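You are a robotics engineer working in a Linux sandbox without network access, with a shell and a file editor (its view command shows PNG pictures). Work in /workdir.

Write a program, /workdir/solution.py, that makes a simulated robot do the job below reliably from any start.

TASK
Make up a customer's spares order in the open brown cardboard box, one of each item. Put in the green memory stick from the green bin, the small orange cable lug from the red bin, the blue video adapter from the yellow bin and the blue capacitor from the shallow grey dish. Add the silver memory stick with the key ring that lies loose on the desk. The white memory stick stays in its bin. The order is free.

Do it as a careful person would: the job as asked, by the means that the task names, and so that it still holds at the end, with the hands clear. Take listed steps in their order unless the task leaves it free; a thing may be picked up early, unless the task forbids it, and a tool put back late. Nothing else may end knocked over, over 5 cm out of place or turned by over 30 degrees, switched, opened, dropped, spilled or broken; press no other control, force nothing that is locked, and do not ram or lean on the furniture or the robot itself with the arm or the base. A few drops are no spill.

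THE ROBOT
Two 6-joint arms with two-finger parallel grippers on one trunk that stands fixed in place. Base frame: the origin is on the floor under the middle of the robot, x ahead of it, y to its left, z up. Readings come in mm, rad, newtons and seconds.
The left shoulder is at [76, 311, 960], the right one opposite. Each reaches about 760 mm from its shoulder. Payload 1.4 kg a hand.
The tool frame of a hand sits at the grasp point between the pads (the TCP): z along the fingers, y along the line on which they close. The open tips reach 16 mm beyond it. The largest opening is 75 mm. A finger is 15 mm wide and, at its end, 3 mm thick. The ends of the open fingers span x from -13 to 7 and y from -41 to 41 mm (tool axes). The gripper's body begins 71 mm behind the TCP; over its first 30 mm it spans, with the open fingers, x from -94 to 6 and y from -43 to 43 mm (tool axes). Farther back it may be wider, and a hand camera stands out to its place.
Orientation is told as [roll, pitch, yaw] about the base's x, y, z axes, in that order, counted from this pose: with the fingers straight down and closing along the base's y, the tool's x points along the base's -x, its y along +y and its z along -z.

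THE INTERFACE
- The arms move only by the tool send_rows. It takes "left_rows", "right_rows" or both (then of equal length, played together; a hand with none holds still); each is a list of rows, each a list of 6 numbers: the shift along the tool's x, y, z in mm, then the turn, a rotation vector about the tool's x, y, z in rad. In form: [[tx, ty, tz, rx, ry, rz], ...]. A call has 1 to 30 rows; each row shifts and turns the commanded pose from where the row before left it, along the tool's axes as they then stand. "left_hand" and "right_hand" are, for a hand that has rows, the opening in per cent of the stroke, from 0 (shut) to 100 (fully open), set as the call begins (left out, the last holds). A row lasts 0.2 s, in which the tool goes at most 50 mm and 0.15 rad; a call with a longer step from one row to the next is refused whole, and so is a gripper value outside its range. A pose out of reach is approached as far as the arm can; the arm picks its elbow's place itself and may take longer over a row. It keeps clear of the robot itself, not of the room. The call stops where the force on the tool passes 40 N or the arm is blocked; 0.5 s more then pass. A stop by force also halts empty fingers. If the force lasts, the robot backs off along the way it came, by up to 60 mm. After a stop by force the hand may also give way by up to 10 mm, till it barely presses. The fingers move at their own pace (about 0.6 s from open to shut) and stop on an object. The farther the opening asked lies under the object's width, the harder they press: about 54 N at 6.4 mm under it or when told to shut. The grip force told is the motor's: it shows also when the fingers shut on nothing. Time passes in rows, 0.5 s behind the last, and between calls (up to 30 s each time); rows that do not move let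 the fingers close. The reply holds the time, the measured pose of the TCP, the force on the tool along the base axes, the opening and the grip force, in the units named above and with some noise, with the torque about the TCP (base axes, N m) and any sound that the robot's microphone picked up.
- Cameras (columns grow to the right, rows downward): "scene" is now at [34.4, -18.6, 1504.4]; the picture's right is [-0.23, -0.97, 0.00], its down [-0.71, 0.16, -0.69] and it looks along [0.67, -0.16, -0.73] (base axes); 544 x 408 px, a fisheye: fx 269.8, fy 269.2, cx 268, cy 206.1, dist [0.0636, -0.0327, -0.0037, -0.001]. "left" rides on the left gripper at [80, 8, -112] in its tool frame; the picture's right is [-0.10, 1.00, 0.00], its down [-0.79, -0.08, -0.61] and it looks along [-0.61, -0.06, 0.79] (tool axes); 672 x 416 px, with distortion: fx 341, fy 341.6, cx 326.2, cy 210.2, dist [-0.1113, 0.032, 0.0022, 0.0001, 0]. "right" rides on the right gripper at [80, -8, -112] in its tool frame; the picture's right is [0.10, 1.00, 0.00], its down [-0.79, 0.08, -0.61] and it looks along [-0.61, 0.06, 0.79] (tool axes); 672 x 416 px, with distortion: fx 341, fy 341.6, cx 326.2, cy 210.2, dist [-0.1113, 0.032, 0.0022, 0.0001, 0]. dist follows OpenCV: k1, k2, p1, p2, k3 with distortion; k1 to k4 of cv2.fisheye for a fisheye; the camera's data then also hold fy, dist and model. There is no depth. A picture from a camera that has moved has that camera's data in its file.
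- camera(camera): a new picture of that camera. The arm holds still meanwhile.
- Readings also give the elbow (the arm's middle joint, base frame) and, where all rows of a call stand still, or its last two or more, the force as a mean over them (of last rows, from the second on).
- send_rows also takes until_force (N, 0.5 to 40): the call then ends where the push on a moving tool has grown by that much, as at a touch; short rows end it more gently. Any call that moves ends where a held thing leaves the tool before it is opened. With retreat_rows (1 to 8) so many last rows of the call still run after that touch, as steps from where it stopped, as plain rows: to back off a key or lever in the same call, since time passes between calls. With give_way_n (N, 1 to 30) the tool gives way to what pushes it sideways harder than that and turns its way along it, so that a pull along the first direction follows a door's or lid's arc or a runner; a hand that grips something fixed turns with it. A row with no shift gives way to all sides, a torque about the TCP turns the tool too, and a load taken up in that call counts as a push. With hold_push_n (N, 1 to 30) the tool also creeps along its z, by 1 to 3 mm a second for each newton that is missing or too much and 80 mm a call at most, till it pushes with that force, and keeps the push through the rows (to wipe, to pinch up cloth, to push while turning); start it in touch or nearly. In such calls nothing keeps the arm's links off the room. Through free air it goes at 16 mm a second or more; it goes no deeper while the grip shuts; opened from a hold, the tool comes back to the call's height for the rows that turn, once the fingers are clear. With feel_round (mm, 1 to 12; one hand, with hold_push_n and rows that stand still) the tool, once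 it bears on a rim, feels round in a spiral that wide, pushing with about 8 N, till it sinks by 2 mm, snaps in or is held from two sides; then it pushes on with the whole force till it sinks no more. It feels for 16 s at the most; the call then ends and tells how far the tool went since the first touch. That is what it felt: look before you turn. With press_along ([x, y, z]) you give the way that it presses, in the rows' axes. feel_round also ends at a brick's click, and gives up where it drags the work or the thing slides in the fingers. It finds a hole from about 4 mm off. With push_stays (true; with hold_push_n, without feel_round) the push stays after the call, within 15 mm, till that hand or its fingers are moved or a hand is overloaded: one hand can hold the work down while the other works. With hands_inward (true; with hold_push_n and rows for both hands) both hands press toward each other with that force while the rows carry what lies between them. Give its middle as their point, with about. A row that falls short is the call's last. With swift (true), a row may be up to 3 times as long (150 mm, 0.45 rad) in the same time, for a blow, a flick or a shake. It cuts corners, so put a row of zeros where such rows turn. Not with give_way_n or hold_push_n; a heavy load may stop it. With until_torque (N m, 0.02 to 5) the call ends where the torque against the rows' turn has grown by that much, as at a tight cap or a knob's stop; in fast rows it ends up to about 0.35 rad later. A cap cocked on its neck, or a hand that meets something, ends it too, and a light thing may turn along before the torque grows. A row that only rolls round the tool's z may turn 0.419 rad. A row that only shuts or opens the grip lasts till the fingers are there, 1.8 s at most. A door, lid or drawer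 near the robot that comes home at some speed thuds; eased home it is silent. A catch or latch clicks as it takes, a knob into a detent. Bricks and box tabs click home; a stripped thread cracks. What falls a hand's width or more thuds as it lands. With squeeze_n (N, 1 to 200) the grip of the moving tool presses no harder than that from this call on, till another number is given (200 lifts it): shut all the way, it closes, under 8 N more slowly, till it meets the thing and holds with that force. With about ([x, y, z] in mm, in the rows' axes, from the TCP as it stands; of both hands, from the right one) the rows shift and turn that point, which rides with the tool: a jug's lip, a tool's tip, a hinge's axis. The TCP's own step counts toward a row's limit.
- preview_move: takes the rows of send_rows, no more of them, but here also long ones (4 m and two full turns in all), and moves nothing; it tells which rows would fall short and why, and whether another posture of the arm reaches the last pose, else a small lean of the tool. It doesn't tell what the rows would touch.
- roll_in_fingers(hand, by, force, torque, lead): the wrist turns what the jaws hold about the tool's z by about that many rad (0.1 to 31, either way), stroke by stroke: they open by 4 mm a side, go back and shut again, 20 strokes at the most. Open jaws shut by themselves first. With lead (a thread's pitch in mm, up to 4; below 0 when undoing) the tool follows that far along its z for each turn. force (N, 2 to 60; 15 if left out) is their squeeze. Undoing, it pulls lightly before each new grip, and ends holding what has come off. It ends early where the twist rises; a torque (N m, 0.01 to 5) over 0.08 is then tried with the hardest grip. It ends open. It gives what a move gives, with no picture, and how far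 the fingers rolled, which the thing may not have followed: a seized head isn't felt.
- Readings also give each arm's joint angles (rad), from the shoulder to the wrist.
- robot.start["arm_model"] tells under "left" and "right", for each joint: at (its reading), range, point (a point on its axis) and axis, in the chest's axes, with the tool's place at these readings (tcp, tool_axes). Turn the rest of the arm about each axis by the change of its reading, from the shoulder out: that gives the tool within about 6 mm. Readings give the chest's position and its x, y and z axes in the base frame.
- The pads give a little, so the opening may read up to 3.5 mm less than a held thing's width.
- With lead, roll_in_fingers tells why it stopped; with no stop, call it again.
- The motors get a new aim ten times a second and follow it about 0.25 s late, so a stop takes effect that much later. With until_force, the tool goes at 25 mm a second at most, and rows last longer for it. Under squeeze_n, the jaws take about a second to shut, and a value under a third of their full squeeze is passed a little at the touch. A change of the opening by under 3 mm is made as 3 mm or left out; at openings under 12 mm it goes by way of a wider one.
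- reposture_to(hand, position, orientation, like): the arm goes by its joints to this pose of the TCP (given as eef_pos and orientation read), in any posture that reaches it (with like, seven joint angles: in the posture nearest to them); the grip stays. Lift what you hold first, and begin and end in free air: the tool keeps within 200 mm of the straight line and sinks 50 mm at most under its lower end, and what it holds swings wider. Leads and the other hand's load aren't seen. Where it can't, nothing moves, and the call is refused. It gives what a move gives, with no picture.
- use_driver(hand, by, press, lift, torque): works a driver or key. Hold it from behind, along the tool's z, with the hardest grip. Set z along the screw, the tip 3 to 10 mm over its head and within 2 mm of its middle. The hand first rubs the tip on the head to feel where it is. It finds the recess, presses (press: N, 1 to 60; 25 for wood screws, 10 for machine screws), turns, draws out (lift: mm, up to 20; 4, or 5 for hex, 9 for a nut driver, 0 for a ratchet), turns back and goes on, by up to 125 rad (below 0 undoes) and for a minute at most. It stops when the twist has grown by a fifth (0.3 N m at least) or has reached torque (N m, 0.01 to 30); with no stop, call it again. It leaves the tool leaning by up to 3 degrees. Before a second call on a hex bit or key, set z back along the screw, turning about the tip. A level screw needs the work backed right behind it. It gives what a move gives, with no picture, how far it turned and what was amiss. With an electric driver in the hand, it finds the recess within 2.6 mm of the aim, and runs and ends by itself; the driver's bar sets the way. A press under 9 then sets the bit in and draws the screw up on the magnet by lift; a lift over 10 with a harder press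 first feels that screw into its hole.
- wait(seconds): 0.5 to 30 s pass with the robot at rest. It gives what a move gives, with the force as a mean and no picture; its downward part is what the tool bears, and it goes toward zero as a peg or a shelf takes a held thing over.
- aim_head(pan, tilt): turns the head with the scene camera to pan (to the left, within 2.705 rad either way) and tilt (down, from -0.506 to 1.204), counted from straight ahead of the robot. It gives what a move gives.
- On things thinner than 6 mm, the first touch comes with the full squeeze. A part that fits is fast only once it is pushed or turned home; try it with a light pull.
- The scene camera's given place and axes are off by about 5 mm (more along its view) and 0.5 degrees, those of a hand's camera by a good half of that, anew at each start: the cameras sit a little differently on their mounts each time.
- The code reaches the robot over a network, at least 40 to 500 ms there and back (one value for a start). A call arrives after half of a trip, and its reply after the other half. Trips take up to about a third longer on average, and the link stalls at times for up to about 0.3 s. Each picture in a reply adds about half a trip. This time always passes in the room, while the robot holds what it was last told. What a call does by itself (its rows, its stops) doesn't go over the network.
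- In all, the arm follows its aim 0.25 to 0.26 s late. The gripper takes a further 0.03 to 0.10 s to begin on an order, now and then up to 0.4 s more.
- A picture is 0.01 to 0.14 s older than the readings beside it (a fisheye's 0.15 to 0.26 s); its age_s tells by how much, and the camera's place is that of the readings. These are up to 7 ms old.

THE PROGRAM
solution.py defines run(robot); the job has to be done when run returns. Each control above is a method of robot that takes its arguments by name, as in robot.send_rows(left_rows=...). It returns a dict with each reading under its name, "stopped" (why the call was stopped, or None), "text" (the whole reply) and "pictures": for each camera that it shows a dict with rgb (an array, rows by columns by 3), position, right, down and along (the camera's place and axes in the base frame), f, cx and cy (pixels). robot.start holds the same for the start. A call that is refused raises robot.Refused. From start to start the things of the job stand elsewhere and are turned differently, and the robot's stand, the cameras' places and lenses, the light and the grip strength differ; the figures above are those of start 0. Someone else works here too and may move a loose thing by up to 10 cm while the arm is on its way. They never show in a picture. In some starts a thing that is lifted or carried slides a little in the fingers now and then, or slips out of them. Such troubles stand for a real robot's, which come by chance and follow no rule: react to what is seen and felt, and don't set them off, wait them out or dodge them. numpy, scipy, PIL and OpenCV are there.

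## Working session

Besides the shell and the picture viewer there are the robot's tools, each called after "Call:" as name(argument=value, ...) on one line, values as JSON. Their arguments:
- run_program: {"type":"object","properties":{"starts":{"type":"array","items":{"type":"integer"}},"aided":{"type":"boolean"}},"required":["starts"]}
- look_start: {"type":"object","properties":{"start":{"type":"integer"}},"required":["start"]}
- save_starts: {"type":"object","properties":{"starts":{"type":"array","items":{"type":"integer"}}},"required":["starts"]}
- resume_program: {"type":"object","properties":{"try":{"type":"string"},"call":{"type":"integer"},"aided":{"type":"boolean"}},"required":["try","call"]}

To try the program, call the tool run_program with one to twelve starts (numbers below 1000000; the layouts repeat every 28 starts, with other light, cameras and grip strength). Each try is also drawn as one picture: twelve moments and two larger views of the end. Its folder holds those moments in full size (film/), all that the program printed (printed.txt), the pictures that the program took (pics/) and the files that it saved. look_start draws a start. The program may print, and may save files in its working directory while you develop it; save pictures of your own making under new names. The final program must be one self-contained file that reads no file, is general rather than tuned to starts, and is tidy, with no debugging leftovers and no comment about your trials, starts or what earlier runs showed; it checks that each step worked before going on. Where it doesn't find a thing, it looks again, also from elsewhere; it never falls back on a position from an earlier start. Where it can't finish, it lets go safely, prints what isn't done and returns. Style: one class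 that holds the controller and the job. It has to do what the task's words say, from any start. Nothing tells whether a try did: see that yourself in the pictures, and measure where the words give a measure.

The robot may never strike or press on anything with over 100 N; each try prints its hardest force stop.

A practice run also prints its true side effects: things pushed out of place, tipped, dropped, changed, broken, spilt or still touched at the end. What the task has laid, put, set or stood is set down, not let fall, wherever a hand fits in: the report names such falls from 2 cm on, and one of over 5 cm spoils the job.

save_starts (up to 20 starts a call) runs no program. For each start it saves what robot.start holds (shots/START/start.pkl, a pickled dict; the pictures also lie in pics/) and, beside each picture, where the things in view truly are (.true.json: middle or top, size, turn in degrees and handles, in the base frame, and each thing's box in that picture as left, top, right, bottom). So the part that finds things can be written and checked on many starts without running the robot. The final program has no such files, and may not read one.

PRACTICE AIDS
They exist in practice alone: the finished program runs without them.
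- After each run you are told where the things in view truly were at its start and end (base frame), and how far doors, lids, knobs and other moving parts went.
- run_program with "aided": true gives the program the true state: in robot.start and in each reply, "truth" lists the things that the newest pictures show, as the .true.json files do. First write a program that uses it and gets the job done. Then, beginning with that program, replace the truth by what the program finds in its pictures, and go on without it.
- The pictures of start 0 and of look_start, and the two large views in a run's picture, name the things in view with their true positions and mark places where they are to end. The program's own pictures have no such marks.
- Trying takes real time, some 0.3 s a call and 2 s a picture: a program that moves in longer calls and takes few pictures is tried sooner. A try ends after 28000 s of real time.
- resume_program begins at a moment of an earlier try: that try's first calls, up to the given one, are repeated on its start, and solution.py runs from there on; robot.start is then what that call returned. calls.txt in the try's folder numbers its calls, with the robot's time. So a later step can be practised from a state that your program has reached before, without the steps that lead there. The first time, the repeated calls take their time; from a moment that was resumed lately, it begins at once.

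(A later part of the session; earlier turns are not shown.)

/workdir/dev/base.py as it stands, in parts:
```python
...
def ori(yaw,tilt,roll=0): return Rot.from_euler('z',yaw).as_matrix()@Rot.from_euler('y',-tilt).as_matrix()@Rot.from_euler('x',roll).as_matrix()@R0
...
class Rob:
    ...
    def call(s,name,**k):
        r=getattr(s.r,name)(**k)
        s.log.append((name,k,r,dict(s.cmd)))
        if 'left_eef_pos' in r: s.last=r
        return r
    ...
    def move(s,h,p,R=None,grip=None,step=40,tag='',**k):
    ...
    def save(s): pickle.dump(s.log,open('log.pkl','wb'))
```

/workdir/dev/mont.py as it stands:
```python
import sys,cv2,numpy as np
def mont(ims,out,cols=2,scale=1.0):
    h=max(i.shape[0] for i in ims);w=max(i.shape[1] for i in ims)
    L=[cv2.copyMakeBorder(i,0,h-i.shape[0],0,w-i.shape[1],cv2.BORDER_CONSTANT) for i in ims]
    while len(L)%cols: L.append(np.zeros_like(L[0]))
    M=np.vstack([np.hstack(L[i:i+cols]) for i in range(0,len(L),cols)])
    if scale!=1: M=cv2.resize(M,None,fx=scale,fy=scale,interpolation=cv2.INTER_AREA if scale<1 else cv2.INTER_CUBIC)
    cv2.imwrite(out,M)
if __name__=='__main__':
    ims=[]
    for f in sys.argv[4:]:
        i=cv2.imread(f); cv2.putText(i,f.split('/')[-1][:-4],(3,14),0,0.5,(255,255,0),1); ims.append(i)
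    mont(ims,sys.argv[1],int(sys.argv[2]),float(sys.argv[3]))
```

View /workdir/view/m.png

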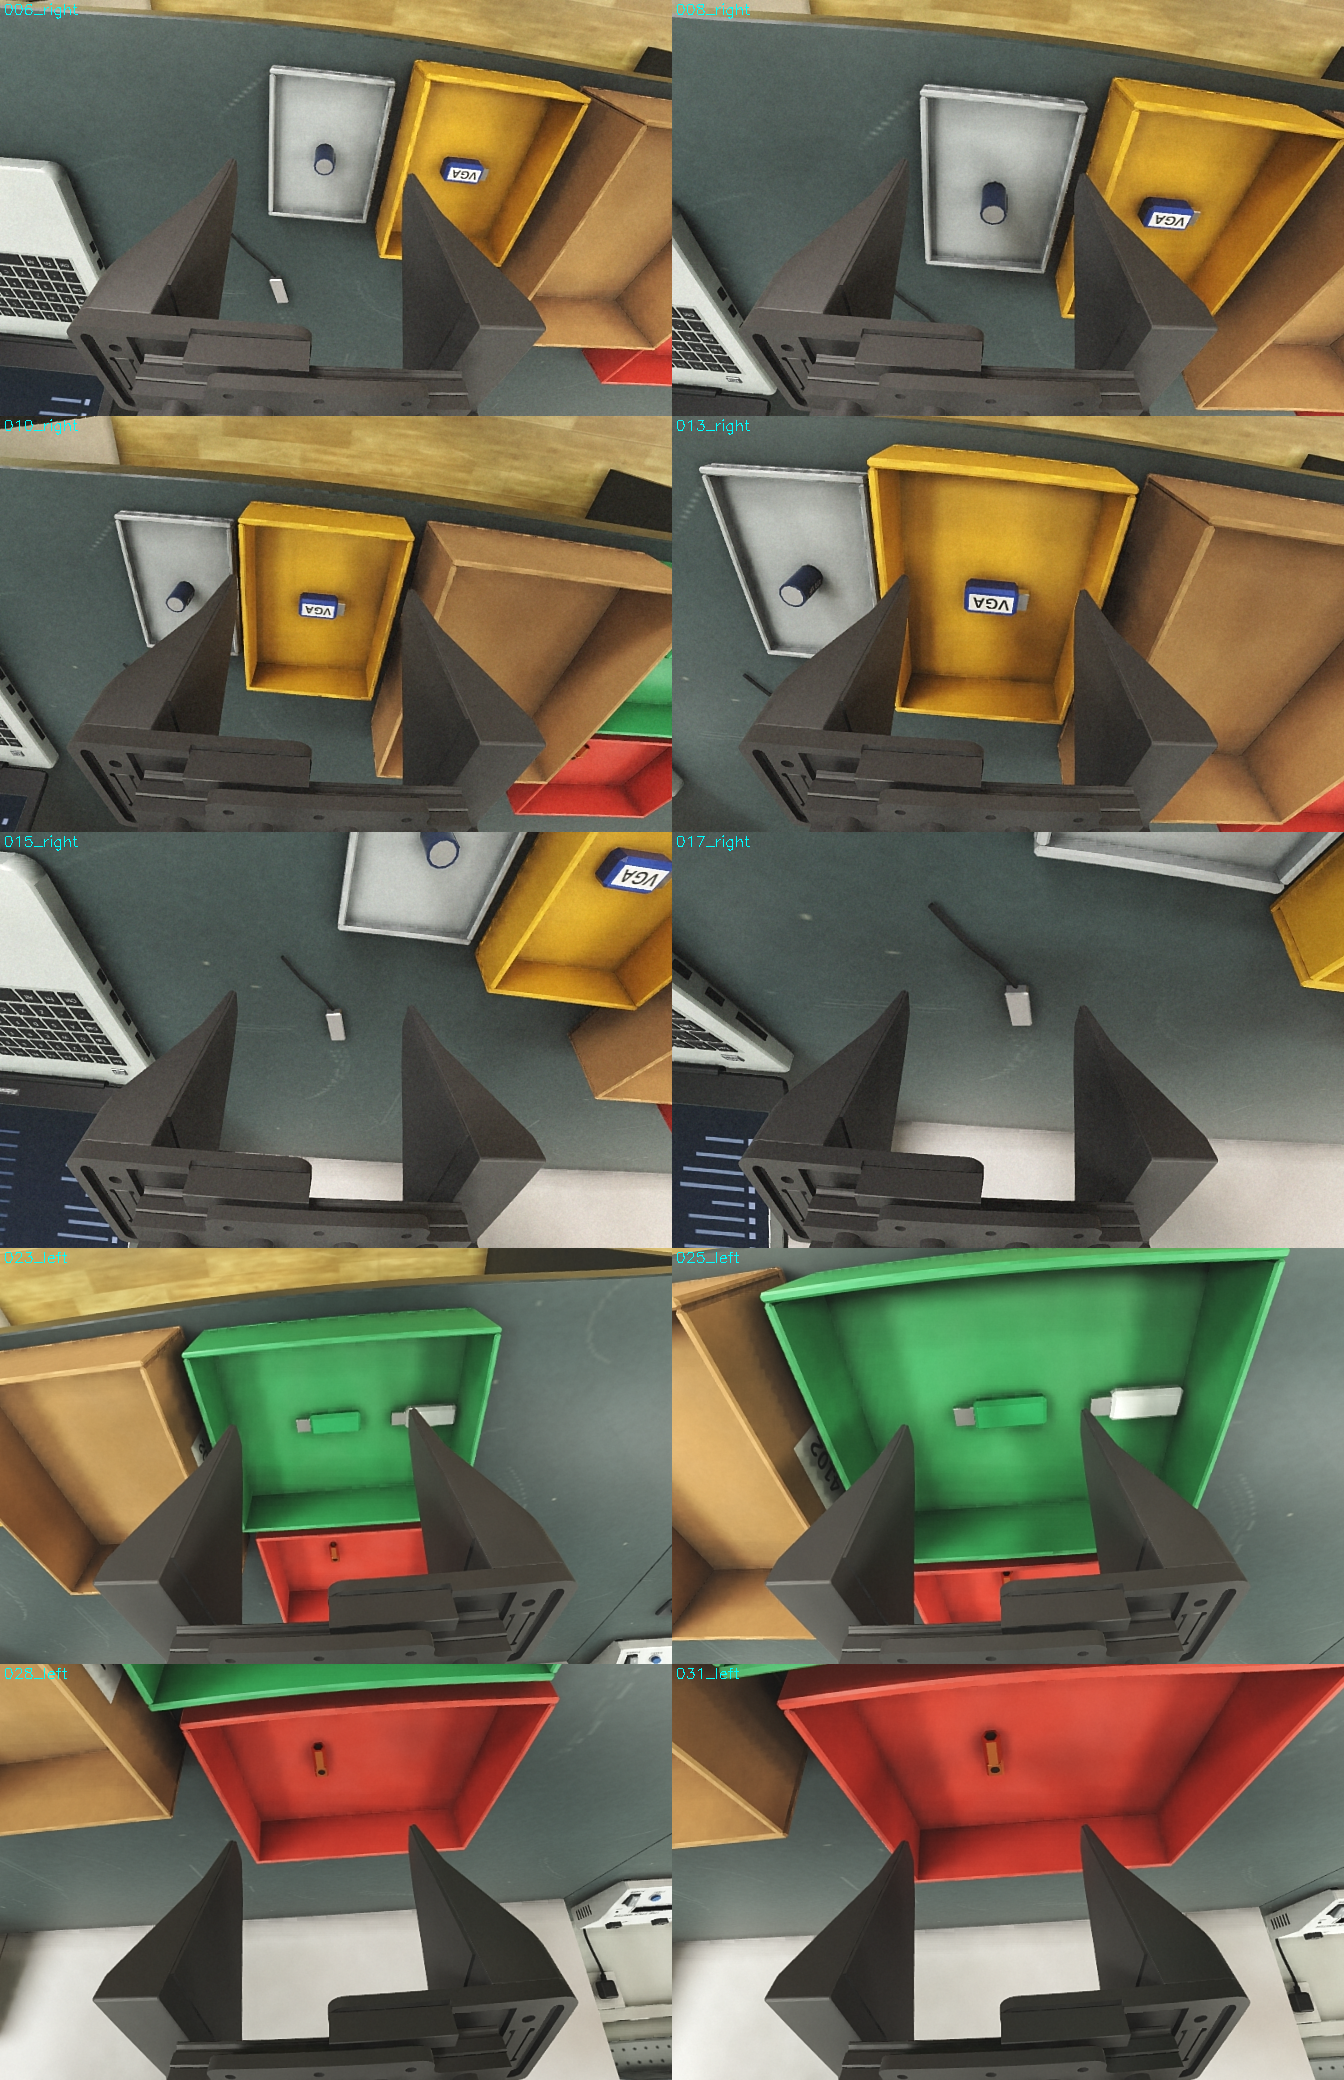

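```bash
cd /workdir; python3 -c "
import sys;sys.path.insert(0,'dev')
from mont import *
P='runs/004_start0/pics/'
def c(n,x,y,r=60,s=3): return cv2.resize(cv2.imread(P+n+'.png')[max(0,y-r):y+r,x-r:x+r],None,fx=s,fy=s,interpolation=cv2.INTER_CUBIC)
mont([c('017_right',320,140),c('008_right',320,200),c('013_right',325,180),c('025_left',330,165),c('031_left',320,90),c('023_left',335,300)],'view/m.png',3)
S=[cv2.resize(cv2.imread(P+n+'.png')[100:330,110:430],None,fx=2.4,fy=2.4,interpolation=cv2.INTER_CUBIC) for n in ('004_scene','018_scene')]
mont(S,'view/m2.png',2)
"; cat runs/004_start0/calls.txt | head -20; python3 -c "
import pickle
L=pickle.load(open('runs/004_start0/log.pkl','rb'))
print(L[6][2]['truth']); print(L[5][2].keys())"
```

```text
1 2.6 s send_rows
2 3.4 s send_rows
3 4.7 s aim_head
4 4.8 s camera
5 6.9 s send_rows
6 7.0 s camera
7 8.1 s send_rows
8 8.2 s camera
9 9.7 s send_rows
10 9.8 s camera
11 11.0 s send_rows
12 11.1 s camera
13 12.8 s send_rows
14 12.9 s camera
15 14.2 s send_rows
16 14.3 s camera
17 14.4 s camera
18 15.9 s send_rows
19 18.1 s send_rows
20 20.1 s send_rows
[{'name': 'memory stick', 'centre': [490.0, 277.0, 768.0], 'size': [19.0, 9.0, 54.0], 'yaw': 180.0, 'tilt': 90, 'foot_top_z': [764.0, 773.0]}, {'name': 'shipping box', 'centre': [520.0, 80.0, 795.0], 'size': [240.0, 190.0, 70.0], 'yaw': 180.0, 'tilt': 0, 'foot_top_z': [760.0, 830.0]}, {'name': 'video adapter', 'centre': [480.0, -87.0, 771.0], 'size': [18.0, 38.0, 14.0], 'yaw': 180.0, 'tilt': 0, 'foot_top_z': [764.0, 778.0]}, {'name': 'capacitor', 'centre': [480.0, -205.0, 776.0], 'size': [16.0, 16.0, 24.0], 'yaw': 180.0, 'tilt': 0, 'foot_top_z': [764.0, 788.0]}, {'name': 'keyring memory stick', 'centre': [626.0, -259.0, 763.0], 'size': [39.0, 107.0, 7.0], 'yaw': -77.0, 'tilt': 0, 'foot_top_z':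 [760.0, 767.0]}, {'name': 'parts dish', 'centre': [480.0, -205.0, 766.0], 'size': [130.0, 90.0, 12.0], 'yaw': 180.0, 'tilt': 0, 'foot_top_z': [760.0, 772.0]}, {'name': 'untested bin', 'centre': [480.0, -90.0, 780.0], 'size': [160.0, 116.0, 40.0], 'yaw': 180.0, 'tilt': 0, 'foot_top_z': [760.0, 800.0]}, {'name': 'memory stick', 'centre': [490.0, 357.0, 768.0], 'size': [19.0, 9.0, 54.0], 'yaw': 180.0, 'tilt': 90, 'foot_top_z': [764.0, 773.0]}, {'name': 'passed bin', 'centre': [490.0, 290.0, 785.0], 'size': [170.0, 200.0, 50.0], 'yaw': 180.0, 'tilt': 0, 'foot_top_z': [760.0, 810.0]}]
dict_keys(['stopped', 'text', 'time', 'left_eef_pos', 'left_orientation', 'left_force', 'left_ft_torque', 'left_finger_gap', 'left_grasp_force', 'left_joint angles', 'left_elbow', 'right_eef_pos', 'right_orientation', 'right_force', 'right_ft_torque', 'right_finger_gap', 'right_grasp_force', 'right_joint angles', 'right_elbow', "right joints allow a turn about the tool's z of", 'chest position', 'chest axes', 'head pan, tilt', 'truth', 'pictures'])
```

View /workdir/view/m.png

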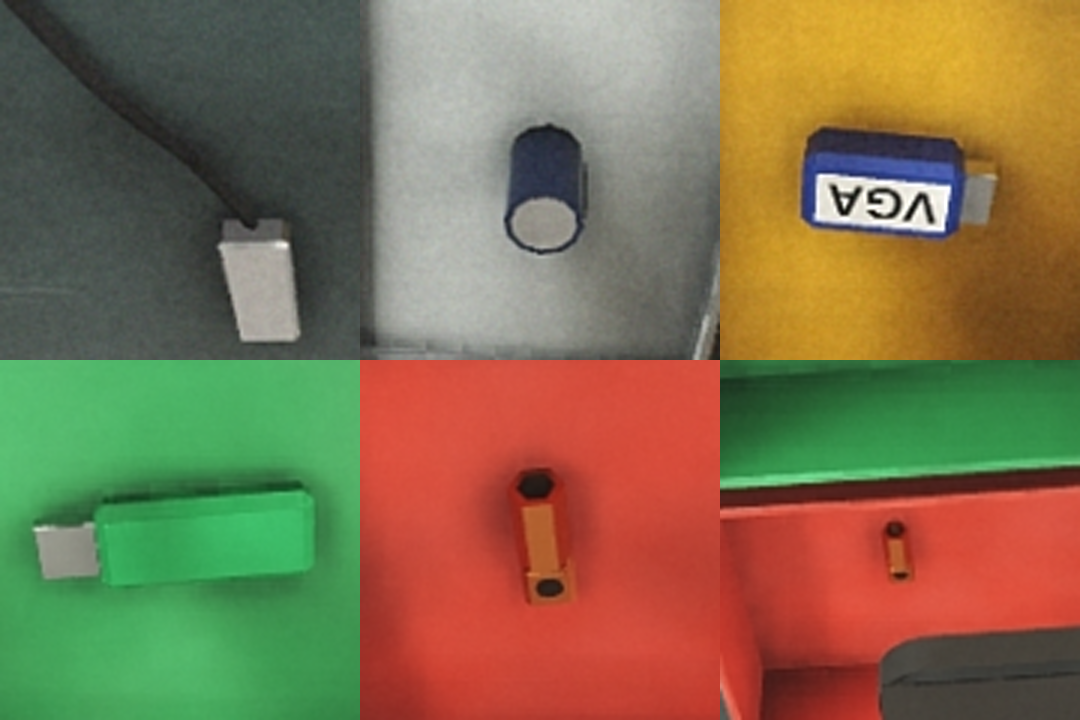

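View /workdir/view/m2.png

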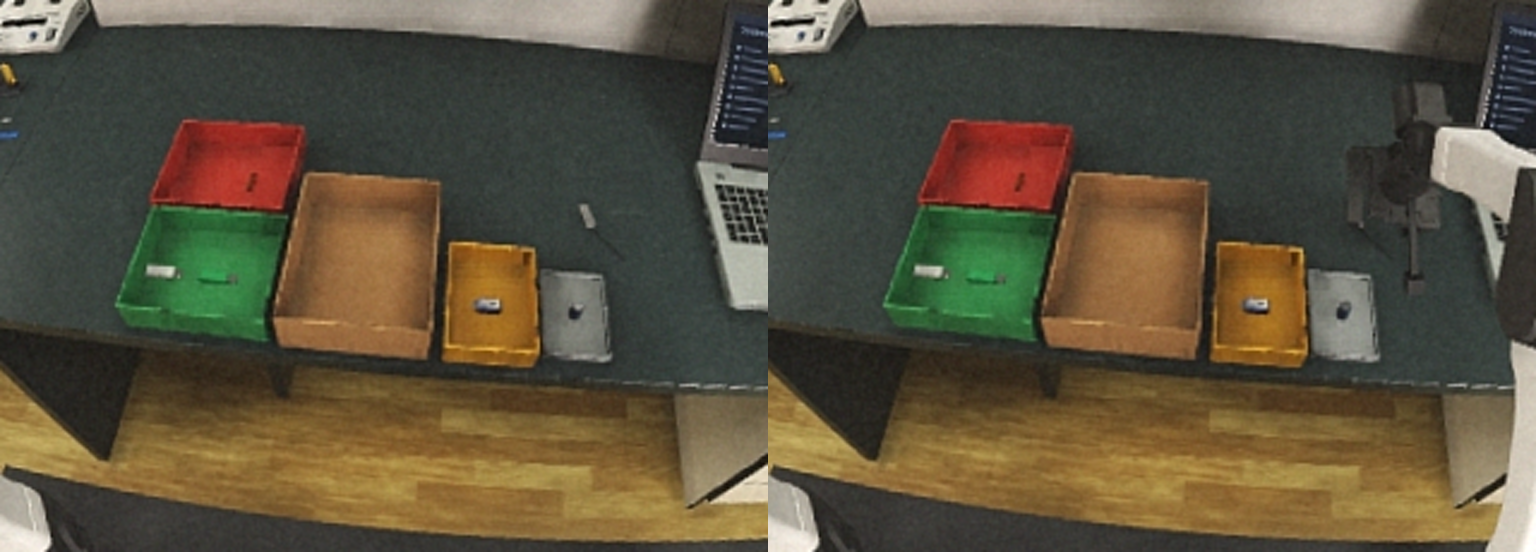

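```bash
cd /workdir; cat > dev/e2.py <<'E'
def run(robot):
    b=Rob(robot); d=np.radians
    try:
        p,R=b.cmd['right']
        if p[2]<1000: b.move('right',[p[0]-30,p[1],1020],ori(0,0))
        b.move('right',[280,-420,1020],ori(0,0))
        b.move('left',[260,500,1020],ori(0,0))
        b.call('aim_head',pan=0.1,tilt=0.95)
        r=b.call('camera',camera='scene')
        T={t['name']:np.array(t['centre']) for t in r['truth']}
        B=T['shipping box']
        def look(h,target,dist,yaw,tilt,tag,grip=None):
            R=ori(yaw,tilt); v=R@np.array([-0.58,0,0.81])
            p=target-v*dist
            b.move(h,p,R,tag=tag,grip=grip); b.call('camera',camera=h)
        def az(h,p): return np.arctan2(p[1]-(300 if h=='left' else -300),p[0]-60)
        c=B+[-40,-285,-19]
        look('right',c,160,0,0,'cap'); look('right',c,90,0,0,'cap',60); look('right',c,50,0,0,'cap')
        c=B+[-40,-167,-24]
        look('right',c+[0,0,30],160,0,0,'vga'); look('right',c,160,d(90),0,'vga'); look('right',c,100,d(90),0,'vga')
        look('right',c,160,d(45),0,'vga')
        c=B+[-40,-40,-30]
        look('right',c,200,az('right',c),d(15),'box');look('right',c,130,az('right',c),d(15),'box')
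        k=T['keyring memory stick']
        look('right',k+[-30,0,40],180,az('right',k),d(20),'key',100);look('right',k+[-30,0,30],110,az('right',k),d(35),'key')
        b.move('right',[400,-300,950],ori(0,0))
        b.move('right',[280,-420,1020],ori(0,0))
        c=B+[-30,197,-27]
        look('left',c,200,0,0,'green'); look('left',c,120,0,0,'green',60);look('left',c,170,d(-90),0,'green');look('left',c,170,d(90),0,'green')
        c=B+[150,190,-26]
        look('left',c+[0,0,30],180,0,d(25),'lug');look('left',c+[0,0,20],100,0,d(32),'lug')
        c=B+[0,40,-30]
        look('left',c,220,az('left',c),d(5),'box')
    finally: b.save()
E
cat dev/base.py dev/e2.py > solution.py
```

```text
(no output)
```

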